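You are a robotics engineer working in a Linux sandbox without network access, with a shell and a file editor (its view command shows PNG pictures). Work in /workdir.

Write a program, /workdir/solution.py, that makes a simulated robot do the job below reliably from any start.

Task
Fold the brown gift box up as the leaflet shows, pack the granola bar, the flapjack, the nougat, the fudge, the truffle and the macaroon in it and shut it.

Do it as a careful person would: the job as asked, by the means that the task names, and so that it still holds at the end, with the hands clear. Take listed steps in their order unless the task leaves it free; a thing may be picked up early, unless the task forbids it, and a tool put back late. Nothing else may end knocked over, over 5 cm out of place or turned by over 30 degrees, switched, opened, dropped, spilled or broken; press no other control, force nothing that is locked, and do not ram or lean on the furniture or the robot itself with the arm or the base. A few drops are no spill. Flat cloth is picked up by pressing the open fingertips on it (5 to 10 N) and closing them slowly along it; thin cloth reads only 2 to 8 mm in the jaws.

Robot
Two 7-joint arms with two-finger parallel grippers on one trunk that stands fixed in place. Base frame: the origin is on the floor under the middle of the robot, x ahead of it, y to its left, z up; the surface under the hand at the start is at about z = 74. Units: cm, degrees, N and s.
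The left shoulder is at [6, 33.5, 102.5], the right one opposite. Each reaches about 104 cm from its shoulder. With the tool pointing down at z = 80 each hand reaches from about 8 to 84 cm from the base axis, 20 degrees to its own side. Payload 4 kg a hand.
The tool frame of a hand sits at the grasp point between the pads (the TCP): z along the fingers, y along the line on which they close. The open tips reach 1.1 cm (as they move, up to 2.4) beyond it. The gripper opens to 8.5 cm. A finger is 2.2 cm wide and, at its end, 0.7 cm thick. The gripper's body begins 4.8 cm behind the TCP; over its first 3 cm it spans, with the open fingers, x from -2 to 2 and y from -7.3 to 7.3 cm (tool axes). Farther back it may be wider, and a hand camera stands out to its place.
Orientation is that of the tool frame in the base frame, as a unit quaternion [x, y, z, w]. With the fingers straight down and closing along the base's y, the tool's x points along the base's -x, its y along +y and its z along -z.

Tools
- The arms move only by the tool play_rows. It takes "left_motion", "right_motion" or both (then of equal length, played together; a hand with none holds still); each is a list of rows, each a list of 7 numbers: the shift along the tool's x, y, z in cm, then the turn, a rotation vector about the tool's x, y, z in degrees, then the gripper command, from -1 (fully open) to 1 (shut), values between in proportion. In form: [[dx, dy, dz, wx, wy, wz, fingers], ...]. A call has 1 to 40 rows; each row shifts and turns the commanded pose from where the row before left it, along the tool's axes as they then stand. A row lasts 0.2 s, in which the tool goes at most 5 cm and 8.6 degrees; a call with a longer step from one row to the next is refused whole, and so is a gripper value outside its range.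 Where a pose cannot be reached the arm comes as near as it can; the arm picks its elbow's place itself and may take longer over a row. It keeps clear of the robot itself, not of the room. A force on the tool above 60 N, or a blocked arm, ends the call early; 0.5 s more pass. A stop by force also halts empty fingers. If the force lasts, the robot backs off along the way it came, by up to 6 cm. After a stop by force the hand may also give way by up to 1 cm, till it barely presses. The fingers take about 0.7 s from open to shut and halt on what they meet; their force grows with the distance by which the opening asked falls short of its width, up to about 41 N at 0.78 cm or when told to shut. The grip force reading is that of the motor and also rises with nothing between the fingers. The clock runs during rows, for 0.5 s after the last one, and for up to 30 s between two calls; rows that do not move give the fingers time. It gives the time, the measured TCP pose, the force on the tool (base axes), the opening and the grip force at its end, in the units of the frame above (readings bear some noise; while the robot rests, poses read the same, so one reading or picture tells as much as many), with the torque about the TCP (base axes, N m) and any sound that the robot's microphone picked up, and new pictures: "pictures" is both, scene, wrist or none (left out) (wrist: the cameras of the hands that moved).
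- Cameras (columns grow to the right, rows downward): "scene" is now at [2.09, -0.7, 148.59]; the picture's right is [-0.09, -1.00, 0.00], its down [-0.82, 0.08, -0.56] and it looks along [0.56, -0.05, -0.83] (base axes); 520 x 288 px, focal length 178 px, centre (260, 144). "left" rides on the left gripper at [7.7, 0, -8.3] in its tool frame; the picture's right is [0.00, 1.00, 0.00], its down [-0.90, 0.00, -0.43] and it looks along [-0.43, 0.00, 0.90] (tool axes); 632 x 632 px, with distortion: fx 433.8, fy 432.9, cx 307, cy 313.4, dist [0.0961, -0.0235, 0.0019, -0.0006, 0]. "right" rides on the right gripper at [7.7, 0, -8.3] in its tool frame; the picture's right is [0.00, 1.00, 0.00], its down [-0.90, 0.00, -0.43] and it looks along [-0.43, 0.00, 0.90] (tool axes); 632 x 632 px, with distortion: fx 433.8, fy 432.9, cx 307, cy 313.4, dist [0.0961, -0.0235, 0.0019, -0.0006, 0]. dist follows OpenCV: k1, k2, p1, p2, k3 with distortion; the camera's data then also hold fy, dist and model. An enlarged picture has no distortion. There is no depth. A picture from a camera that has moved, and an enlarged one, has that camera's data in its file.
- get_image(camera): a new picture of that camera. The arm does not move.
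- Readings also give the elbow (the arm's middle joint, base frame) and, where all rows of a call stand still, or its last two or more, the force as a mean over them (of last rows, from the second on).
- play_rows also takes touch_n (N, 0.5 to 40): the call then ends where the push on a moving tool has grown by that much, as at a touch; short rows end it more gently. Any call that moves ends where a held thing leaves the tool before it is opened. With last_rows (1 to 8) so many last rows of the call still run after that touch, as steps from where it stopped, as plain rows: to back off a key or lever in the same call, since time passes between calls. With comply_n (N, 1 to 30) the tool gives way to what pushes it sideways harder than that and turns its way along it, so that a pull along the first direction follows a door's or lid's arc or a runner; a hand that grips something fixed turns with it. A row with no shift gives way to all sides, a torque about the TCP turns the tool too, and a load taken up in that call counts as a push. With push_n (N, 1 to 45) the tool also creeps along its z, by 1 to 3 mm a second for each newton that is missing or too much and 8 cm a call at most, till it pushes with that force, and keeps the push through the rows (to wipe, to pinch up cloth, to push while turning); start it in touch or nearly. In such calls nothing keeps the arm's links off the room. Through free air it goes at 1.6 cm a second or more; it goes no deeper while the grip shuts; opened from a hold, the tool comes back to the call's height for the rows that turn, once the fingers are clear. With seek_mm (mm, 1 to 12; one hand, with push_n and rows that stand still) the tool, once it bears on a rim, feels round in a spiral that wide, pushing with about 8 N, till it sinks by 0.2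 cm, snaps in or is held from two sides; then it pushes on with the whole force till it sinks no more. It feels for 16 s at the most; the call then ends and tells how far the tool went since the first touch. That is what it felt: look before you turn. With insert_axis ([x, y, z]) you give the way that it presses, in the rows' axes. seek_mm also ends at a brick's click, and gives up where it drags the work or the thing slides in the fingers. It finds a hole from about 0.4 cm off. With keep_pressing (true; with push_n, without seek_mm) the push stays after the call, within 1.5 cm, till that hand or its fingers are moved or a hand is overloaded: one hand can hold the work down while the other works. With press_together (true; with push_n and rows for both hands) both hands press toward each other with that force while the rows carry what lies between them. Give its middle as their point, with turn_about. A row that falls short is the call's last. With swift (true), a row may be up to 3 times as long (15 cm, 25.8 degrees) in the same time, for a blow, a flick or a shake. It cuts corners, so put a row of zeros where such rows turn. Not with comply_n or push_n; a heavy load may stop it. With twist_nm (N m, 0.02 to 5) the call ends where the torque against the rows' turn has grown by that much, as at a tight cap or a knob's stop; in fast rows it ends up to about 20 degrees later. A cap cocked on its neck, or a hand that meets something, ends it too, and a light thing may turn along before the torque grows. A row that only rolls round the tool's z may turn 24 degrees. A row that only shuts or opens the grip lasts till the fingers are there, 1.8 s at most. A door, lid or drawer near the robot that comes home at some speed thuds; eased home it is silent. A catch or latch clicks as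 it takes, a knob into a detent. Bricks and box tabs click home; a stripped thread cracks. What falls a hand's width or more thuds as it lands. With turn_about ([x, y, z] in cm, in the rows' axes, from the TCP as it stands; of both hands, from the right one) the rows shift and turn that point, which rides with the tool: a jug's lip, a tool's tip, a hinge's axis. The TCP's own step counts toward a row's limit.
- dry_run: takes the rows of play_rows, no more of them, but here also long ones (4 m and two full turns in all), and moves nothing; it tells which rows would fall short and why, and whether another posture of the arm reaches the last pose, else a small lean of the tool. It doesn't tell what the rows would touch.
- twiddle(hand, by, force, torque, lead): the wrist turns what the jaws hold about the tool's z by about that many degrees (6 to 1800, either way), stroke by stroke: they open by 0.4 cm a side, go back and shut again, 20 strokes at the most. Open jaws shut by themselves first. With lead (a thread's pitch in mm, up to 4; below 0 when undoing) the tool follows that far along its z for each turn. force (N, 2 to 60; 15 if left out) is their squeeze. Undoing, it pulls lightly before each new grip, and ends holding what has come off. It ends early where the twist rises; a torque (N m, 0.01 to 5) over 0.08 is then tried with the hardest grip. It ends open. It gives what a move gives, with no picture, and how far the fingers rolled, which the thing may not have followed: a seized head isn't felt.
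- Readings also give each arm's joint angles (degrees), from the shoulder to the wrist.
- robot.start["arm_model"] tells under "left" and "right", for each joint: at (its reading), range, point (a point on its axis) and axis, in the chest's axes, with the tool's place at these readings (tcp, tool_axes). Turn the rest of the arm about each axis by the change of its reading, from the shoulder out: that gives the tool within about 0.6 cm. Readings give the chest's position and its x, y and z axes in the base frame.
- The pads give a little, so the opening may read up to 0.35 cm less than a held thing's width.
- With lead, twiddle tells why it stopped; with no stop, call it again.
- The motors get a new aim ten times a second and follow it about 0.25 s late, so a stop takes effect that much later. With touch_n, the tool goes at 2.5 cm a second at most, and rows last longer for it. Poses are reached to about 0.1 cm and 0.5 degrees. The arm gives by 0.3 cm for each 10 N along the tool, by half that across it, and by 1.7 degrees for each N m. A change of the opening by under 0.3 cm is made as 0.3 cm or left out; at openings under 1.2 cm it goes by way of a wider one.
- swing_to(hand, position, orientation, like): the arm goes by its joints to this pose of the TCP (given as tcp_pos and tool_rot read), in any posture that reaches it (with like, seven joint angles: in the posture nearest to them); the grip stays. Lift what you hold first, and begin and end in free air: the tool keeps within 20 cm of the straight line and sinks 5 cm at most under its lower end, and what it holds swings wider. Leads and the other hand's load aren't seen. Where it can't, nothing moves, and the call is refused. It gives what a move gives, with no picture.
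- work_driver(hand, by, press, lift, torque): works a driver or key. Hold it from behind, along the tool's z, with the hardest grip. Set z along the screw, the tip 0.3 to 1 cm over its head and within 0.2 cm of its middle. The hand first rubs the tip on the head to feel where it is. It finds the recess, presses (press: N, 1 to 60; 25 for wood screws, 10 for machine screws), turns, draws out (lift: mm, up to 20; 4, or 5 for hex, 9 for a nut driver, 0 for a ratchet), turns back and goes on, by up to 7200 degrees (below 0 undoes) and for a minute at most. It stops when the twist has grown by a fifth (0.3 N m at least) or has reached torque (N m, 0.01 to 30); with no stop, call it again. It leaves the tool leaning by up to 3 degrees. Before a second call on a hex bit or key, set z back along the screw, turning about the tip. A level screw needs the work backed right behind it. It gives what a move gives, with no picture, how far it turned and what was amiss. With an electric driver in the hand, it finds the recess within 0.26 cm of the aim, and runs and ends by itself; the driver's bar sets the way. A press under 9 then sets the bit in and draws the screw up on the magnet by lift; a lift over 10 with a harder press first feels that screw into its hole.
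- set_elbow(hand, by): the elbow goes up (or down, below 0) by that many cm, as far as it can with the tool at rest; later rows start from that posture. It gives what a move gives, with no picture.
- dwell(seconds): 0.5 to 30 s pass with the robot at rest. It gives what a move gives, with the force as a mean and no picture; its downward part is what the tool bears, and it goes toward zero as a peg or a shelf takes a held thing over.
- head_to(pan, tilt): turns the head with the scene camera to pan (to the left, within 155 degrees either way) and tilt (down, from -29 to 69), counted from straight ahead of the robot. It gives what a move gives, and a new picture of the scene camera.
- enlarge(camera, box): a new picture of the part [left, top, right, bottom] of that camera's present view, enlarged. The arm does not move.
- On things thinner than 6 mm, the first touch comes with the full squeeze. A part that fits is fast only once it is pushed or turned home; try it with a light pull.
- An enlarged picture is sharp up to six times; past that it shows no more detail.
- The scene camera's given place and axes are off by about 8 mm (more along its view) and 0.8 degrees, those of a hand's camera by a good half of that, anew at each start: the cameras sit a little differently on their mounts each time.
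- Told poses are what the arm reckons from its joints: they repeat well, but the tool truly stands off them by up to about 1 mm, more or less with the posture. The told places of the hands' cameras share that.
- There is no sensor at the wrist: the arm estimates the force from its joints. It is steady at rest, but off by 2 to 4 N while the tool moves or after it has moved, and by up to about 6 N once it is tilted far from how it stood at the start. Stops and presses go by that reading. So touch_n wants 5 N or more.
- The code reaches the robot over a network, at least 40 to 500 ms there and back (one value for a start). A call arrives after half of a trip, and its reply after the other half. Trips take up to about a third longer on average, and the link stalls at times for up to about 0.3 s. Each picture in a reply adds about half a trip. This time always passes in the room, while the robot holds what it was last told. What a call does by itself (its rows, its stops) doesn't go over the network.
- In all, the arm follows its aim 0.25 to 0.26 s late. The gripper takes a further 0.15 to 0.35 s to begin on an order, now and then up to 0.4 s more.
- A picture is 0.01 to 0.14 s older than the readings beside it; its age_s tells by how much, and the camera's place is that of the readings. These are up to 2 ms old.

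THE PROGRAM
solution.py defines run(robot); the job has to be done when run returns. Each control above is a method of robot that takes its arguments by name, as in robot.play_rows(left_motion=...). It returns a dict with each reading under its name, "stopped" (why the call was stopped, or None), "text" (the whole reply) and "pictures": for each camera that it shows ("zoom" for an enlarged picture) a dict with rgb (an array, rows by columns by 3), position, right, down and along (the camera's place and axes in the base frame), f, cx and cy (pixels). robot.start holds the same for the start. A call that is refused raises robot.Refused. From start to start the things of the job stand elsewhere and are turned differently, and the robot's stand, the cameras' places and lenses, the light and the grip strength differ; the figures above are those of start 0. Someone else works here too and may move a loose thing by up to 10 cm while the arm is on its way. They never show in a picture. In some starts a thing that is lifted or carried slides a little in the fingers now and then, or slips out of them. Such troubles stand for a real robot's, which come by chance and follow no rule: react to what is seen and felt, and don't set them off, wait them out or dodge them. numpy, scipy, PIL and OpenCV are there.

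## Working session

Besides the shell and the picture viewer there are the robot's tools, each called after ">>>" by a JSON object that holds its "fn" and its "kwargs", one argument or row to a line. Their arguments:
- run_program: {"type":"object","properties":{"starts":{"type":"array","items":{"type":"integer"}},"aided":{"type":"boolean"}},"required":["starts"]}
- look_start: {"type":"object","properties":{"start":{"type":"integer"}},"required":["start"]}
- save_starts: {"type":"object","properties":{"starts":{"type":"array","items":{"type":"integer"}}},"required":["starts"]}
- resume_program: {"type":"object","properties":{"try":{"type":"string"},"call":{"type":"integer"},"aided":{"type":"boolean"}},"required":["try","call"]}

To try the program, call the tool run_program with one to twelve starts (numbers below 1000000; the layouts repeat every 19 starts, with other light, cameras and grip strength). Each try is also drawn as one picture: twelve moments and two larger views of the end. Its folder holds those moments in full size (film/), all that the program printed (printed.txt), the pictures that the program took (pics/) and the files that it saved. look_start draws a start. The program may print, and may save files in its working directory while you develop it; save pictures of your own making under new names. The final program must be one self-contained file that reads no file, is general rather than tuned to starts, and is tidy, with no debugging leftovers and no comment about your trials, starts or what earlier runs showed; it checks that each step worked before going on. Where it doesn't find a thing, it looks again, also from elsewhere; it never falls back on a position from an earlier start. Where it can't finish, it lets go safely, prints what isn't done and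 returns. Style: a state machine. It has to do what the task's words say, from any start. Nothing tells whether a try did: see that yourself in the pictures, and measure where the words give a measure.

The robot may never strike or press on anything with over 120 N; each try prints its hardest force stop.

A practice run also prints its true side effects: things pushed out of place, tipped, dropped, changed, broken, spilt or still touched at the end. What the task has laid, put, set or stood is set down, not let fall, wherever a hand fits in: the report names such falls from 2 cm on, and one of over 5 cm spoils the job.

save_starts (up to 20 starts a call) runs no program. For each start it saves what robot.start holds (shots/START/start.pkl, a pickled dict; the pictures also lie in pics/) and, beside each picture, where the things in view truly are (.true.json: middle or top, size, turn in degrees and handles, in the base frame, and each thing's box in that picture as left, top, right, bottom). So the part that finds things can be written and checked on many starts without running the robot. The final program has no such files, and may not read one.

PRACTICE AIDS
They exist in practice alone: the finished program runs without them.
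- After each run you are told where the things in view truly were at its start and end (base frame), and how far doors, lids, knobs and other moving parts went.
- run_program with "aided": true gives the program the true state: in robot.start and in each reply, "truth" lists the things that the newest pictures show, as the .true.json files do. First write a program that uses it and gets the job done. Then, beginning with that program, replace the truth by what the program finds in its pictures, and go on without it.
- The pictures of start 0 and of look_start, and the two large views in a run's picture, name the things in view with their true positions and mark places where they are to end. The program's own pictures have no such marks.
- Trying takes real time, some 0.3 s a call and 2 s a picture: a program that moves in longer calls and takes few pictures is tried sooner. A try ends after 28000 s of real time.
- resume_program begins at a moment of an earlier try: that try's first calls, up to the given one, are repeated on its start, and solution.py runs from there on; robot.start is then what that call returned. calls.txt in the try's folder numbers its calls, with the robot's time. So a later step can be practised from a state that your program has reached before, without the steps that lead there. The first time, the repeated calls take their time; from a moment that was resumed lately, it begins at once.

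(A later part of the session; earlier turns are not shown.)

View /workdir/tmp/a.png

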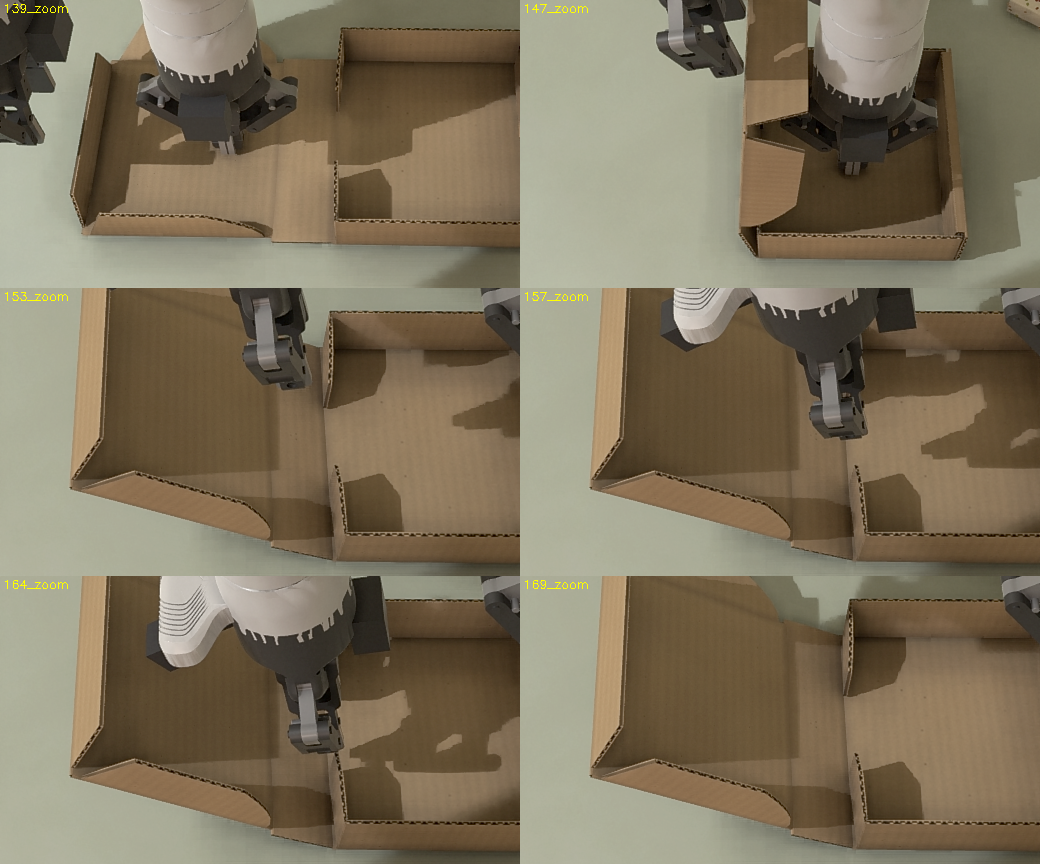

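```bash
cd /workdir && cat dev/core.py && cat dev/aid.py
```

```text
from collections import namedtuple

import cv2
import numpy as np
from scipy.optimize import least_squares
from scipy.spatial.transform import Rotation

X, Y, Z = np.eye(3)
HANDS = ("left", "right")


def unit(v):
    v = np.asarray(v, float)
    return v / np.linalg.norm(v)


def cos_sin(degrees):
    return np.cos(np.radians(degrees)), np.sin(np.radians(degrees))


def wrap(degrees):
    return (degrees + 180.0) % 360.0 - 180.0


def azimuth(v):
    return np.degrees(np.arctan2(v[1], v[0]))


def heading(degrees):
    return np.array([*cos_sin(degrees), 0.0])


def turn(axis, degrees):
    return Rotation.from_rotvec(unit(axis) * degrees, degrees=True).as_matrix()


def turn_vector(matrix):
    return Rotation.from_matrix(matrix).as_rotvec(degrees=True)


def leaning(toward, degrees):
    """Direction of the fingers of a hand whose wrist leans that far toward a level direction."""
    c, s = cos_sin(degrees)
    return -c * Z - s * unit(toward)


Pose = namedtuple("Pose", "pos rot gap")
FULL_GAP = 8.5


def tip_length(gap):
    """How far the finger tips reach beyond the TCP at an opening."""
    return float(np.interp(gap, [1, 2.5, 4, 5, 6, 7, 8, 8.5], [2.4, 2.35, 2.2, 2.05, 1.87, 1.62, 1.29, 1.1]))


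def tip_of(pose):
    return pose.pos + pose.rot[:, 2] * tip_length(pose.gap)


def shifted(pose, by):
    return pose._replace(pos=pose.pos + by)


class Frame:
    """A level frame on the table; side = -1 mirrors its y axis."""

    def __init__(self, origin, yaw=0.0, side=1):
        self.origin, self.yaw, self.side = np.array(origin, float), yaw, side
        self.axes = turn(Z, yaw) @ np.diag([1.0, side, 1.0])

    def world(self, points):
        return self.origin + np.asarray(points, float) @ self.axes.T

    def local(self, points):
        return (np.asarray(points, float) - self.origin) @ self.axes

    def pose(self, tip, along, camera, gap):
        """The hand with the point between its tips at tip and its camera on the given side."""
        z = unit(self.axes @ along)
        y = unit(np.cross(z, self.axes @ camera))
        return Pose(self.world(tip) - z * tip_length(gap), np.column_stack([np.cross(y, z), y, z]), gap)


SHOULDER = {"left": np.array([6.0, 33.5, 102.5]), "right": np.array([6.0, -33.5, 102.5])}
UPPER_ARM, FOREARM, HAND_LENGTH = 42.1, 31.4, 30.95


def lean_and_roll(hand, pose):
    """Splits an orientation into a lean and the camera's bearing, counted away from the shoulder."""
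    z = pose.rot[:, 2]
    axis = np.cross(-Z, z)
    lean = axis / max(np.linalg.norm(axis), 1e-9) * np.arccos(np.clip(-z[2], -1, 1))
    camera = Rotation.from_rotvec(-lean).apply(pose.rot[:, 0])
    outward = azimuth(pose.pos - SHOULDER[hand])
    return lean, outward + wrap(azimuth(camera) - outward)


def glide(hand, start, end):
    """Poses from start to end that roll the way the wrist's range allows."""
    (lean0, roll0), (lean1, roll1) = lean_and_roll(hand, start), lean_and_roll(hand, end)
    poses = []
    for t in np.linspace(0, 1, 2 + int(abs(roll1 - roll0) // 60))[1:]:
        camera = heading(roll0 + t * (roll1 - roll0))
        upright = np.column_stack([camera, np.cross(-Z, camera), -Z])
        rot = Rotation.from_rotvec(lean0 + t * (lean1 - lean0)).as_matrix() @ upright
        poses.append(Pose(start.pos + t * (end.pos - start.pos), rot, end.gap))
    return poses


class Arms:
    """Plays paths of poses on the robot and keeps the commanded poses and the last readings."""

    def __init__(self, robot):
        self.robot, self.reading = robot, robot.start
        self.aim = {hand: self.measured(hand) for hand in HANDS}
        self.heard = ""

    def measured(self, hand):
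        rot = Rotation.from_quat(self.reading[hand + "_tool_rot"]).as_matrix()
        gap = float(np.clip(self.reading[hand + "_opening"], 0, FULL_GAP))
        return Pose(np.array(self.reading[hand + "_tcp_pos"], float), rot, gap)

    def force(self, hand):
        return np.array(self.reading[hand + "_wrist_force"], float)

    def lag(self, hand):
        """How far the hand is held back from its aim."""
        return self.measured(hand).pos - self.aim[hand].pos

    @staticmethod
    def _fill(start, path, step):
        poses = []
        for end in path:
            spin = turn_vector(start.rot.T @ end.rot)
            count = int(max(1, np.ceil(np.linalg.norm(end.pos - start.pos) / step), np.ceil(np.linalg.norm(spin) / 8.4)))
            for t in np.arange(1, count + 1) / count:
                rot = start.rot @ Rotation.from_rotvec(spin * t, degrees=True).as_matrix()
                poses.append(Pose(start.pos + t * (end.pos - start.pos), rot, end.gap))
            start = end
        return poses

    def play(self, paths, step=4.5, rest=0, **options):
        """Moves the hands together along their paths. False if the robot stopped or fell short."""
        poses = {hand: self._fill(self.aim[hand], path, step) for hand, path in paths.items()}
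        count = max(map(len, poses.values())) + rest
        for first in range(0, count, 40):
            motions = {}
            for hand, path in poses.items():
                rows = motions[hand + "_motion"] = []
                for i in range(first, min(first + 40, count)):
                    old, new = self.aim[hand], path[min(i, len(path) - 1)]
                    row = [*(old.rot.T @ (new.pos - old.pos)), *turn_vector(old.rot.T @ new.rot)]
                    rows.append([float(v) for v in row] + [float(np.clip(1 - 2 * new.gap / FULL_GAP, -1, 1))])
                    self.aim[hand] = new
            self.reading = self.robot.play_rows(**motions, **options)
            astray = [hand for hand in paths if self._astray(hand)]
            if self.reading["stopped"] or astray:
                trace("STOP", self.reading["stopped"], astray, [(self.lag(h), self.reading[h + "_joint angles"], self.reading[h + "_elbow"]) for h in paths])
                for hand in paths:
                    self.aim[hand] = self.measured(hand)._replace(gap=self.aim[hand].gap)
                return False
        return True

    def _astray(self, hand):
        twist = np.linalg.norm(turn_vector(self.aim[hand].rot.T @ self.measured(hand).rot))
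        load = np.linalg.norm(self.force(hand))
        return np.linalg.norm(self.lag(hand)) > 0.5 + 0.09 * load or twist > 1.5 + 0.2 * load

    def move(self, hand, path, **options):
        return self.play({hand: path}, **options)

    def route(self, hand, goal, height):
        """A path up to a height of the tips, over to above the goal and down onto it."""
        now = self.aim[hand]
        up = shifted(now, Z * max(0.0, height - tip_of(now)[2]))
        over = shifted(goal, Z * max(0.0, height - tip_of(goal)[2]))
        return [up, *glide(hand, up, over), goal]

    def wait(self, seconds):
        self.reading = self.robot.dwell(seconds=seconds)

# ---- development aid
import json, time, pickle
np.set_printoptions(precision=2,suppress=True,linewidth=200)
_log=open('log.txt','w')
def trace(*a): print(*a,file=_log,flush=True)
PIV={'right side':(8.65,0),'left side':(-8.65,0),'front wall':(0,-8.15),'back wall':(0,8.15)}
FLAT={'lid':((0,12.95),(0,20.63)),'lid flap':((0,28.26),(0,30.23)),'inner wall':((0,-13.65),(0,-16.02)),'wall top':((0,-12.95),(0,-13.33)),'right lid wing':((8.2,20.63),(10.05,20.92)),'left lid wing':((-8.2,20.63),(-10.05,20.92)),
 'right front ear':((11.12,-7.84),(11.06,-10.76)),'left front ear':((-11.12,-7.84),(-11.06,-10.76)),'right back ear':((11.12,7.8),(11.04,10.51)),'left back ear':((-11.12,7.8),(-11.04,10.51))}
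KNOWN=('time_s','left_','right_','chest','head pan','left joints allow','right joints allow','stops so far','hardest press','picture','truth')
class Spy:
    def __init__(s,robot):
        s._r=robot; s.start=robot.start; s.Refused=robot.Refused; s.fresh={}; s.n=0; s.t=0; s._note(robot.start)
    def _note(s,r):
        t=r.get('truth'); s.t=r.get('time_s',s.t)
        if t: s.fresh={k['name'].replace('brown gift box ',''):k for k in (t['things'] if isinstance(t,dict) else t)}
    def __getattr__(s,name):
        def f(**k):
            r=getattr(s._r,name)(**k); s.n+=1; s._note(r)
            if name in('play_rows','dwell','swing_to','set_elbow'):
                for l in r['text'].split('\n'):
                    if not l.startswith(KNOWN): trace('   TEXT',s.n,l)
            return r
        return f
    def ang(s):
        k=s.fresh.get('brown gift box')
        return f'#{s.n} t={s.t:.0f} '+' '.join(f"{''.join(w[0] for w in n.split())}={v['now']:.0f}" for n,v in sorted(s.fresh.items()) if 'now' in v and abs(v['now'])>0.9)+(f" box {k['centre']} {k['yaw']} {k['tilt']}" if k else '')
    def frame(s):
        k=s.fresh.get('inside'); A=[];W=[]
        if k: A=[(0,0.16)]; W=[k['top'][:2]]
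        k=k or s.fresh['brown gift box']
        for n,v in s.fresh.items():
            if n in PIV: A.append(PIV[n]); W.append(v['pivot'][:2])
            if n in FLAT and v['centre'][2]<74.5 and v['pivot'][2]<74.5: A+=FLAT[n]; W+=[v['pivot'][:2],v['centre'][:2]]
        A=np.array(A)@[1,1j]; W=np.array(W)@[1,1j]
        r=((W-W.mean())*np.conj(A-A.mean())).sum()+33*np.exp(1j*np.radians(k['yaw'])); r/=abs(r); c=W.mean()-r*A.mean(); yaw=np.degrees(np.angle(r))
        return Frame([c.real,c.imag,74.],yaw,1) if abs(yaw)<90 else Frame([c.real,c.imag,74.],wrap(yaw+180),-1)
```

```bash
cd /workdir && cat dev/t1.py && cat dev/e7.py dev/e10.py && cat dev/mk dev/pr dev/mont dev/util.py
```

```text
class Job:
    def __init__(s,robot):
        s.robot=Spy(robot); s.arms=Arms(s.robot)
        if 'inside' not in s.robot.fresh: s.robot.get_image(camera='scene')
        s.box=s.robot.frame()
        s.F,s.K=('right','left')[::s.box.side]
    def see(s,cam):
        s.robot.get_image(camera=cam); trace('see',s.robot.ang())
    def zoom(s,c=(0,0,2),half=16):
        cam=s.robot.start['pictures'].get('scene') if s.robot.start.get('pictures') else None
        if cam is None:
            if not hasattr(s,'cam'): s.cam=s.robot.get_image(camera='scene')['pictures']['scene']
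            cam=s.cam
        d=s.box.world(c)-cam['position']; z=d@cam['along']; u=cam['cx']+cam['f']*(d@cam['right'])/z; v=cam['cy']+cam['f']*(d@cam['down'])/z; h=half*cam['f']/z
        s.robot.enlarge(camera='scene',box=[int(u-h*1.5),int(v-h*.83),int(u+h*1.5),int(v+h*.83)]); trace('zoom',s.robot.ang())
    def rep(s,h,tag=''):
        a=s.arms
        trace(tag,'tip',s.box.local(tip_of(a.measured(h))),'lag',a.lag(h)@s.box.axes,'F',a.force(h)@s.box.axes,'op',a.reading[h+'_opening'],'elb',round(a.reading['right_elbow'][1]),s.robot.ang())
    def goto(s,h,pose,height=8,**k): return s.arms.move(h,s.arms.route(h,pose,74+height),**k)
    def own(s,h): return Y if h==s.K else -Y
    def hold(s,h,x,y,lean=45,depth=1.4,height=8):
        p=s.box.pose((x,y,1.6),leaning(s.own(h),lean),X,0)
        s.goto(h,p,height)
        s.arms.move(h,[shifted(p,-Z*(1.3-0.65*cos_sin(lean)[1]+depth))],step=0.5); s.rep(h,'hold')
    def park(s,h,y=22,z=14):
        s.goto(h,s.box.pose(s.own(h)*y+Z*z,-Z,X,0),height=z)
    def push_arc(s,at,length,a0,a1,bite=1.1):
        w=[]
        for t in np.linspace(a0,a1,int(abs(a1-a0)/9)+2):
            c,n=cos_sin(t)
            if t<90: w.append(at(length*c+0.15*n,max(0.15,0.15+length*n-bite)))
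            else: w.append(at((length-bite)*c+0.15*n,0.15+(length-bite)*n-0.15*c))
        return w
    def side(s,h,sg,y,T=146):
        a=s.arms; out=sg*X; e=s.own(h); L=4.85; hinge=out*8.65+e*y
        def two(ra,za,rb,zb,dy=0):
            pa=hinge+out*ra+Z*za-e*2.65; pb=hinge+out*rb+Z*zb+e*2.65; u=unit(pb-pa)
            along=unit(-Z+u*u[2]); n=np.cross(u,along); n*=np.sign(n@out)
            return s.box.pose((pa+pb)/2+n*1.1+e*dy,along,n*sg,4.)
        s.goto(h,two(L+.7,1.2,L+1.3,1.2),7)
        a.move(h,[two(L+.7,-.2,L+1.3,-.2),two(L-.5,-.2,L+.1,-.2)],step=.4,rest=1); s.rep(h,'edge')
        lag=a.lag(h)@s.box.axes; hinge=hinge+out*(lag@out-.43); z=lag[2]-.2
        a.move(h,[two(L-.63,z-.1,L,z-.1),two(L-.7,z+.9,L-.1,z+.15)],step=.2,rest=1); s.rep(h,'A up')
        a.move(h,[two(L-.7,z+.9,L-.7,z+.15),two(L-.2,z+.9,L-.8,z+.15),two(L-.2,z+.15,L-.8,z+.15)],step=.2,rest=1); s.rep(h,'B in')
        w=[]
        for t in (14,19,24,30,36,43,50):
            c,n=cos_sin(t); r=L*c-np.interp(t,[25,50],[.7,.3]); w.append(two(r,z+L*n-.7,r,z+L*n-.7))
        at=lambda r,zz: two(r,z+zz,r,z+zz)
        a.move(h,w+s.push_arc(at,L,60,T)); a.wait(7); s.rep(h,'over')
        a.move(h,s.push_arc(at,L,T,70)[::2]+[at(2.2,L+1)]); s.rep(h,'rest')
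    def sides(s,T):
        s.hold('left',0,s.own('left')[1]*0.5)
        for sg in (1,-1):
            s.box=s.robot.frame()
            s.side('right',sg,4,T[sg<0])
    def ear(s,h,sg,T,lean=0):
        e=s.own(h); along=leaning(e,lean); w=[]
        for t in np.linspace(-35,T,17):
            c,n=cos_sin(t); d=e*c-sg*X*n; back=sg*X*c+e*n
            w.append(s.box.pose(sg*X*8.8+e*7.83+d*3.7+back*(0.15+1.1*abs(back[0])+0.65*abs(back[1]))+Z*1.8,along,X,0))
        s.goto(h,w[0],7); s.arms.move(h,w); s.arms.wait(5); s.rep(h,'ear')
        s.arms.move(h,w[:6:-2]); s.rep(h,'rest')
    def ears(s,T=152):
        s.box=s.robot.frame()
        for sg in (-1,1): s.ear('right',sg,T)
        s.park('right',10); s.park('left',15); s.hold('right',0,s.own('right')[1]*6,lean=0,depth=1.); s.box=s.robot.frame()
        for sg in (-1,1): s.ear('left',sg,T,15)
        s.park('left',15); s.park('right',12)
    def jaw(s,e,r,z,gap=0.,lean=0,x=0.):
        """inner finger's inner tip edge at distance r from the box middle along e; the other finger is farther out"""
        along=leaning(e,lean); across=unit(e-along*(e@along))
        return s.box.pose(X*x+e*r+Z*z+across*gap/2,along,X,gap)
    def lift_chain(s,h,out,L,top,press=.5):
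        a=s.arms; e=X; hinge=out*8.15
        def two(ra,za,rb,zb):
            pa=hinge+out*ra+Z*za-e*2.65; pb=hinge+out*rb+Z*zb+e*2.65; u=unit(pb-pa)
            along=unit(-Z+u*u[2]); n=np.cross(u,along); n*=np.sign(n@out)
            return s.box.pose((pa+pb)/2+n*1.1,along,-n,4.)
        s.goto(h,two(L+.8,1.2,L+1.4,1.2),7)
        a.move(h,[two(L+.8,-.2,L+1.4,-.2),two(L-.4,-.2,L+.2,-.2)],step=.4,rest=1); s.rep(h,'edge')
        lag=a.lag(h)@s.box.axes; hinge=hinge+out*(lag@out-.33); z=lag[2]-.2; R=L-press
        a.move(h,[two(R,z-.1,R+.6,z-.1),two(R-.05,z+1.1,R+.55,z+.15)],step=.2,rest=1); s.rep(h,'A up')
        a.move(h,[two(R-.05,z+1.1,R-.05,z+.15),two(R+.5,z+1.1,R-.1,z+.15),two(R+.5,z+.15,R-.1,z+.15)],step=.2,rest=1); s.rep(h,'B in')
        at=lambda r,zz: two(r,z+zz,r,z+zz)
        a.move(h,[at(L*cos_sin(t)[0]-np.interp(t,[25,50],[press,.3]),L*cos_sin(t)[1]-.9) for t in np.linspace(8,top,14)],rest=3); s.rep(h,'lifted')
        return at
    def front_up(s):
        a=s.arms; h=s.F; s.box=s.robot.frame()
        s.hold(s.K,0,3.5,lean=45 if s.K=='left' else 0,depth=1.7); L=10.15
        at=s.lift_chain(h,-Y,L,48)
        a.move(h,[at(L*cos_sin(t)[0]+d,L*cos_sin(t)[1]-.9) for t,d in ((40,0),(30,.3),(20,1),(20,2.5))],step=1.5); s.rep(h,'off')
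        at=lambda r,z: s.jaw(-Y,8.15+1.4+r,z,0)
        a.move(h,glide(h,a.aim[h],at(12,2))+[at(L*cos_sin(t)[0],L*cos_sin(t)[1]-1.6) for t in range(20,91,7)]); s.rep(h,'up')
    def roll(s):
        a=s.arms; h=s.F
        a.move(h,[s.jaw(-Y,r,z) for r,z in ((7.5,8.3),(6.3,7.5),(5.4,6.5),(4.8,5.5))],step=.6); s.rep(h,'roll')
        for i,(r,z) in enumerate(((4.6,4.5),(4.6,3.6),(4.8,2.8),(5.1,2.1),(5.5,1.6),(6.0,1.2),(6.5,1.1),(7,1.1),(7.5,1.1))):
            a.move(h,[s.jaw(-Y,r,z)],step=.3,rest=1); s.rep(h,'roll')
        s.zoom((0,-6,3),9)
        a.move(h,[s.jaw(-Y,5,2),s.jaw(-Y,4.5,4),s.jaw(-Y,4.5,11)],step=1,rest=4); s.rep(h,'open'); s.zoom((0,-6,3),9)
    def ratchet(s,h,hinge,out,L,cam,press=.63,up=.9):
        a=s.arms; e=np.cross(Z,out)
        def two(ra,za,rb,zb,lean=0):
            pa=hinge+out*ra+Z*za-e*2.65; pb=hinge+out*rb+Z*zb+e*2.65; u=unit(pb-pa)
            d=leaning(out,lean); along=unit(d-u*(u@d)); n=np.cross(u,along); n*=np.sign(n@out)
            return s.box.pose((pa+pb)/2+n*1.1,along,n*cam,4.)
        s.goto(h,two(L+.8,1.2,L+1.4,1.2),7)
        a.move(h,[two(L+.8,-.2,L+1.4,-.2),two(L-.45,-.2,L+.15,-.2)],step=.4,rest=1); s.rep(h,'edge')
        lag=a.lag(h)@s.box.axes; hinge=hinge+out*(lag@out-.38); z=lag[2]-.2; R=L-press
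        a.move(h,[two(R,z-.1,R+.6,z-.1),two(R-.07,z+up,R+.53,z+.15),two(R-.07,z+up,R-.07,z+.15),two(R+.45,z+up,R-.15,z+.15),two(R+.45,z+.15,R-.15,z+.15)],step=.2,rest=1); s.rep(h,'B in')
        return lambda r,zz,lean=0: two(r,z+zz,r,z+zz,lean)
    def crease(s,h,hinge,out,L,cam,T,wait=6,lean=0):
        a=s.arms; at=s.ratchet(h,hinge,out,L,cam)
        w=[at(L*cos_sin(t)[0]-np.interp(t,[25,50],[.7,.3]),L*cos_sin(t)[1]-.7) for t in (16,20,25,30,36,43,50)]
        at2=lambda r,z: at(r,z,lean)
        a.move(h,w+s.push_arc(at2,L,60,T,bite=.9)); a.wait(wait); s.rep(h,'over')
        a.move(h,s.push_arc(at2,L,T,60,bite=.9)[::2]+[at(2.6,L+1)]); s.rep(h,'rest')
    def lid_parts(s,W,T):
        s.park('right',0,10); s.park('left',15,10); s.box=s.robot.frame()
        s.hold('left',0,21.9+3.5*s.own('left')[1],lean=45)
        for sg in (1,-1):
            s.box=s.robot.frame(); s.crease('right',X*sg*8.2+Y*21.9,X*sg,4.,sg,W)
        s.goto('right',s.box.pose((0,8,10),-Z,X,0),10); s.park('left',34,10)
        s.hold('right',0,17,lean=0,depth=1.3); s.box=s.robot.frame()
        s.crease('left',Y*28.26,Y,4.,1,T,lean=15)
    def back_up(s):
        a=s.arms; h=s.K; L=20.26
        s.hold('right',0,0,lean=0,depth=1.3); s.box=s.robot.frame()
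        at=s.ratchet(h,Y*8.15,Y,L,1,press=.5,up=1.1)
        a.move(h,[at(L*cos_sin(t)[0]-np.interp(t,[25,50],[.5,.2]),L*cos_sin(t)[1]-np.interp(t,[40,80],[.9,1.6]),np.interp(t,[40,80],[0,15])) for t in np.linspace(4,88,26)],rest=3); s.rep(h,'back up')
        return at
def run(robot):
    s=Job(robot); v=int(round(s.box.origin[0]))
    s.arms.play({h:s.arms.route(h,s.box.pose(s.own(h)*d+Z*16,-Z,X,0),92) for h,d in(('right',6),('left',16))})
    s.sides({40:(160,160),37:(170,170)}[v]); s.ears(); s.front_up(); s.roll()
def run(robot):
    s=Job(robot); a=s.arms
    s.lid_parts(156,150); s.zoom((0,14,3),14)
    at=s.back_up(); s.zoom((0,6,6),14)
    s.park('right',18,10)
    for t in (15,30,40,50,60,70,80,86,90,93,96):
        c,n=cos_sin(t)
        a.move('left',[at(-13.7*n+.15*c,4.95+13.7*c+.15*n,15)],step=1,rest=1); s.rep('left','shut')
        if t in (50,80): s.zoom((0,0,5),12)
    a.wait(8); s.zoom((0,0,5),12)
    a.move('left',[at(-13.7,9,15)],step=1,rest=3); s.rep('left','off'); s.park('left',18,22); a.wait(8); s.zoom((0,0,5),12)
#!/bin/bash
cd /workdir; cat dev/core.py dev/aid.py dev/t1.py "$@" > solution.py; python -m py_compile solution.py
#!/bin/bash
n=$(ls /workdir/runs | tail -1 | cut -d_ -f1)
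for d in /workdir/runs/${n}_*; do echo "== $d"; cat $d/log.txt | cut -c1-${1:-170}; done
#!/usr/bin/env python3
import sys,glob,cv2,numpy as np
# mont cols scale files...
cols=int(sys.argv[1]); sc=float(sys.argv[2]); fs=sys.argv[3:]
ims=[]
for f in fs:
    im=cv2.imread(f); im=(255*(im/255)**0.75).astype(np.uint8)
    if ims: im=cv2.resize(im,ims[0].shape[1::-1],interpolation=cv2.INTER_AREA)
    else: im=cv2.resize(im,None,fx=sc,fy=sc,interpolation=cv2.INTER_AREA if sc<1 else cv2.INTER_CUBIC)
    cv2.putText(im,f.split('/')[-1][:-4],(3,12),0,0.4,(0,255,255),1); ims.append(im)
while len(ims)%cols: ims.append(ims[0]*0)
cv2.imwrite('/workdir/tmp/a.png',np.vstack([np.hstack(ims[i:i+cols]) for i in range(0,len(ims),cols)]))
import numpy as np, cv2, json
def load(path):
    c=json.load(open(path+'.json')); c['rgb']=cv2.imread(path+'.png')[...,::-1].copy()
    for k in('position','right','down','along'): c[k]=np.array(c[k])
    return c
def proj(c,P):
    d=np.asarray(P,float)-c['position']; z=d@c['along']; x=d@c['right']/z; y=d@c['down']/z
    if c.get('dist') is not None:
        k1,k2,p1,p2,k3=c['dist']; r=x*x+y*y; g=1+k1*r+k2*r*r+k3*r**3
        x,y=x*g+2*p1*x*y+p2*(r+2*x*x),y*g+p1*(r+2*y*y)+2*p2*x*y
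    return np.stack([c['cx']+c['f']*x,c['cy']+c.get('fy',c['f'])*y],-1)
```

```bash
cd /workdir && ls runs | tail -8; cat runs/024_start9/calls.txt | tail -62 | cut -c1-120; cat runs/024_start9/log.txt | cut -c1-200; ls start0 start0/pics tmp | head -80
```

```text
018_start9
019_start9
020_start9
021_start13
021_start9
022_start9
023_start9
024_start9
70 198.8 s play_rows
71 200.1 s play_rows
72 201.4 s play_rows
73 202.7 s play_rows
74 204.0 s play_rows
75 210.9 s dwell
76 212.8 s play_rows
77 214.7 s play_rows
78 217.6 s play_rows
79 220.6 s play_rows
80 222.5 s play_rows
81 225.4 s play_rows
82 228.2 s play_rows
83 231.9 s play_rows
84 236.6 s play_rows
85 243.5 s dwell
86 245.8 s play_rows
87 248.5 s play_rows
88 251.2 s play_rows
89 254.9 s play_rows
90 259.6 s play_rows
91 266.6 s dwell
92 269.0 s play_rows
93 271.5 s play_rows
94 274.4 s play_rows
95 276.7 s play_rows
96 278.8 s play_rows
97 282.3 s play_rows
98 285.0 s play_rows
99 288.7 s play_rows
100 293.7 s play_rows
101 300.6 s dwell
102 303.2 s play_rows
103 303.6 s get_image
104 304.2 s enlarge
105 306.9 s play_rows
106 309.0 s play_rows
107 310.7 s play_rows
108 313.4 s play_rows
109 316.9 s play_rows
110 323.6 s play_rows
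111 324.1 s enlarge
112 327.0 s play_rows
113 328.9 s play_rows
114 330.8 s play_rows
115 332.5 s play_rows
116 334.2 s play_rows
117 334.6 s enlarge
118 336.5 s play_rows
119 338.2 s play_rows
120 339.9 s play_rows
121 340.3 s enlarge
122 342.0 s play_rows
123 343.3 s play_rows
124 344.6 s play_rows
125 345.9 s play_rows
126 354.9 s dwell
127 355.3 s enlarge
128 358.2 s play_rows
129 362.3 s play_rows
130 371.2 s dwell
131 371.6 s enlarge
STOP None ['left'] [(array([-0.02,  0.49, -1.21]), [34.6, 27.4, 2.7, 111.6, -0.9, 42.2, -34.3], [22.19, 22.48, 139.8])]
hold tip [ 0.12 25.48  0.6 ] lag [0.12 0.08 1.23] F [ 1.25  6.36 34.3 ] op 0.0 elb -21 #4 t=222 fw=90 iw=98 lfe=90 ls=89 rs=89 wt=80 box [39.9, -3.1, 74.1] 2.0 0
edge tip [13.55 21.77  0.01] lag [ 0.38 -0.03  0.21] F [ 5.56 -1.02 -0.7 ] op 3.96 elb -4 #6 t=228 iw=98 ls=89 rbe=87 rfe=90 rs=89 box [39.9, -3.1, 74.2] 2.0 0
B in tip [12.87 22.06  0.36] lag [0.06 0.04 0.2 ] F [-0.33 -0.79 -0.6 ] op 3.99 elb -4 #7 t=232 iw=98 ls=89 rbe=87 rfe=90 rs=89 box [39.8, -3.2, 74.2] 2.0 0
over tip [ 6.53 21.89  1.75] lag [-0.01 -0.02  0.19] F [-0.57 -1.88 -0.3 ] op 3.99 elb -5 #9 t=244 iw=98 ls=89 rbe=87 rfe=90 rs=89 box [39.8, -3.2, 74.1] 2.0 0
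rest tip [11.92 21.81  5.08] lag [ 0.02 -0.09  0.07] F [-0.82 -0.37 -1.3 ] op 3.99 elb -5 #10 t=246 iw=98 ls=89 rbe=87 rfe=90 rs=89 box [39.8, -3.2, 74.1] 2.0 0
edge tip [-13.49  22.04  -0.  ] lag [-0.33  0.01  0.2 ] F [-6.59 -2.47  4.1 ] op 3.99 elb -3 #12 t=251 iw=98 lfe=90 ls=89 rbe=87 rs=89 box [39.8, -3.2, 74.2] 2.0 0
B in tip [-13.41  21.68   0.09] lag [-0.62 -0.09 -0.06] F [-8.84 -0.89 -1.9 ] op 3.96 elb -4 #13 t=255 iw=98 lfe=90 llw=8 ls=89 rbe=87 rs=89 box [39.8, -3.2, 74.2] 2.0 0
over tip [-6.37 21.87  1.82] lag [ 0.11 -0.03  0.27] F [-3.23 -0.69  3.  ] op 3.99 elb -4 #15 t=267 iw=98 lfe=90 llw=152 ls=89 rbe=87 rs=89 box [39.8, -3.2, 74.2] 2.0 0
rest tip [-11.87  21.92   5.19] lag [-0.02  0.01  0.19] F [-1.15 -1.36 -0.9 ] op 3.99 elb -6 #16 t=269 iw=98 lfe=90 llw=90 ls=89 rbe=87 rs=89 box [39.8, -3.2, 74.2] 2.0 0
hold tip [ 0.06 17.04  0.2 ] lag [0.06 0.02 1.2 ] F [-3.9  -5.67 16.9 ] op 0.0 elb -7 #20 t=279 iw=98 llw=90 ls=89 rbe=87 rs=89 wt=80 box [39.9, -3.1, 74.2] 2.0 0
edge tip [ 0.27 33.61  0.04] lag [0.14 0.39 0.24] F [0.98 9.97 7.2 ] op 4.03 elb -7 #22 t=285 iw=98 llw=90 ls=89 rbe=87 rs=89 wt=80 box [39.9, -3.1, 74.2] 2.0 0
B in tip [-0.13 33.37  0.13] lag [-0.01  0.46 -0.06] F [-0.9  10.34 -2.3 ] op 3.96 elb -7 #23 t=289 iw=98 llw=90 ls=89 lf=11 rbe=87 rs=89 wt=80 box [40.1, -3.3, 74.2] 3.0 0
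over tip [ 0.13 26.66  1.64] lag [ 0.11 -0.07  0.06] F [ 0.49 -0.22  2.4 ] op 3.99 elb -7 #25 t=301 iw=98 llw=90 ls=89 lf=148 rbe=87 rs=89 wt=80 box [40.1, -3.3, 74.2] 3.0 0
rest tip [ 0.05 31.99  5.04] lag [0.04 0.02 0.  ] F [ 0.32  0.59 -1.  ] op 3.99 elb -7 #26 t=303 iw=98 llw=90 ls=89 lf=87 rbe=87 rs=89 wt=80 box [40.1, -3.2, 74.2] 3.0 0
zoom #28 t=303 iw=98 lbe=88 llw=90 ls=89 lf=87 rbe=87 rs=89 box [40.1, -3.2, 74.2] 3.0 0
hold tip [0.09 0.03 0.19] lag [0.09 0.02 1.19] F [-4.13 -3.24 20.2 ] op 0.0 elb -16 #30 t=309 fw=90 iw=98 lbe=88 lfe=90 ls=89 lf=87 rbe=87 rfe=90 rs=89 wt=80 box [40.1, -3.2, 74.1] 3.0 0
edge tip [ 0.28 29.74  0.05] lag [0.16 0.37 0.25] F [2.2 8.3 6.1] op 4.03 elb -16 #32 t=313 fw=90 iw=98 lbe=88 lfe=90 ls=89 lf=94 rbe=87 rs=89 wt=80 box [40.1, -3.2, 74.1] 3.0 0
B in tip [-0.17 29.59  0.13] lag [-0.03  0.42 -0.07] F [-1.19  8.57  0.6 ] op 3.99 elb -16 #33 t=317 fw=90 iw=98 lbe=88 lfe=90 ls=89 l=3 lf=98 rbe=87 rs=89 wt=80 box [40.1, -3.3, 74.1] 3.0 0
back up tip [-0.    9.62 18.34] lag [-0.01 -0.11 -0.07] F [ 1.28  1.54 -1.4 ] op 3.99 elb -16 #34 t=324 bw=76 fw=90 iw=98 lbe=88 lfe=90 ls=89 l=17 lf=88 rs=89 wt=80 box [40.1, -3.3, 74.1] 3.0 0
zoom #35 t=324 bw=76 fw=90 iw=98 lbe=88 lfe=90 ls=89 l=17 lf=88 rs=89 wt=80 box [40.1, -3.3, 74.1] 3.0 0
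shut tip [-0.02  5.73 17.82] lag [-0.02 -0.09 -0.16] F [-0.51  1.83 -1.5 ] op 3.99 elb -30 #37 t=329 fw=90 iw=98 lfe=90 llw=90 ls=89 l=5 lf=88 rfe=90 rs=89 wt=80 box [40.8, -16.1, 74.1] 3.0 0
shut tip [ 0.05  2.32 16.51] lag [ 0.04 -0.18 -0.14] F [0.24 0.79 0.5 ] op 3.99 elb -30 #38 t=331 fw=90 iw=98 lfe=90 llw=90 ls=89 l=5 lf=88 rfe=90 rs=89 wt=80 box [40.8, -16.1, 74.1] 3.0 0
shut tip [ 0.03  0.37 15.15] lag [ 0.03 -0.16 -0.15] F [-0.99  0.25  0.2 ] op 3.99 elb -30 #39 t=332 fw=90 iw=98 lfe=90 llw=90 ls=89 l=5 lf=88 rfe=90 rs=89 wt=80 box [40.8, -16.1, 74.1] 3.0 0
shut tip [ 0.02 -1.31 13.51] lag [ 0.02 -0.13 -0.12] F [0.34 0.78 0.3 ] op 3.99 elb -30 #40 t=334 fw=90 iw=98 lfe=90 llw=90 ls=89 l=5 lf=88 rfe=90 rs=89 wt=80 box [40.8, -16.1, 74.1] 3.0 0
zoom #41 t=334 fw=90 iw=98 lfe=90 llw=90 ls=89 l=5 lf=88 rfe=90 rs=89 wt=80 box [40.8, -16.1, 74.1] 3.0 0
shut tip [-0.01 -2.7  11.53] lag [-0.01 -0.13 -0.16] F [-0.58  0.43  0.6 ] op 3.99 elb -30 #42 t=336 bw=27 fw=90 iw=98 lbe=88 lfe=90 llw=90 l=5 rbe=87 rfe=90 wt=80 box [40.8, -16.1, 74.1] 3.0 0
shut tip [-0.07 -3.76  9.37] lag [-0.07 -0.16 -0.17] F [ 1.07  1.45 -1.7 ] op 3.99 elb -30 #43 t=338 bw=27 fw=90 iw=98 lbe=88 lfe=90 llw=90 l=5 rbe=87 rfe=90 wt=80 box [40.8, -16.1, 74.1] 3.0 0
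shut tip [-0.01 -4.29  7.05] lag [-0.02 -0.05 -0.19] F [-0.74  1.24 -1.7 ] op 3.99 elb -30 #44 t=340 bw=27 fw=90 iw=98 lbe=88 lfe=90 llw=90 l=5 rbe=87 rfe=90 wt=80 box [40.8, -16.1, 74.1] 3.0 0
zoom #45 t=340 bw=27 fw=90 iw=98 lbe=88 lfe=90 llw=90 l=5 rbe=87 rfe=90 wt=80 box [40.8, -16.1, 74.1] 3.0 0
shut tip [ 0.   -4.59  5.65] lag [-0.   -0.15 -0.17] F [ 0.26 -0.81 -2.2 ] op 3.99 elb -30 #46 t=342 bw=27 fw=90 iw=98 lbe=88 lfe=90 llw=90 l=5 rbe=87 rfe=90 wt=80 box [40.8, -16.1, 74.1] 3.0 0
shut tip [ 0.   -4.6   4.71] lag [-0.   -0.11 -0.15] F [-0.21 -0.19 -1.2 ] op 3.99 elb -30 #47 t=343 bw=27 fw=90 iw=98 lbe=88 lfe=90 llw=90 l=5 rbe=87 rfe=90 wt=80 box [40.8, -16.1, 74.1] 3.0 0
shut tip [-0.01 -4.59  4.02] lag [-0.01 -0.13 -0.12] F [ 0.4   1.98 -0.9 ] op 3.99 elb -30 #48 t=345 bw=27 fw=90 iw=98 lbe=88 lfe=90 llw=90 l=5 rbe=87 rfe=90 wt=80 box [40.8, -16.1, 74.1] 3.0 0
shut tip [-0.02 -4.51  3.23] lag [-0.02 -0.09 -0.2 ] F [2.01 0.2  0.2 ] op 3.99 elb -30 #49 t=346 bw=27 fw=90 iw=98 lbe=88 lfe=90 llw=90 l=5 rbe=87 rfe=90 wt=80 box [40.8, -16.1, 74.1] 3.0 0
zoom #51 t=355 bw=27 fw=90 iw=98 lbe=88 lfe=90 llw=90 l=5 rbe=87 rfe=90 wt=80 box [40.8, -16.1, 74.1] 3.0 0
off tip [-0.03 -4.57  8.63] lag [-0.03 -0.09 -0.13] F [-0.9   2.15 -2.7 ] op 3.99 elb -30 #52 t=358 bw=27 fw=90 iw=98 lbe=88 lfe=90 llw=90 l=5 rbe=87 rfe=90 wt=80 box [40.8, -16.1, 74.1] 3.0 0
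zoom #55 t=371 fw=90 iw=98 lbe=88 lfe=90 ls=89 lf=88 rbe=87 rfe=90 rs=89 wt=80 box [40.8, -16.1, 74.1] 3.0 0
start0:
pics

start0/pics:
000_left.json
000_left.png
000_right.json
000_right.png
000_scene.json
000_scene.png

tmp:
a.png
all.png
b.png
```

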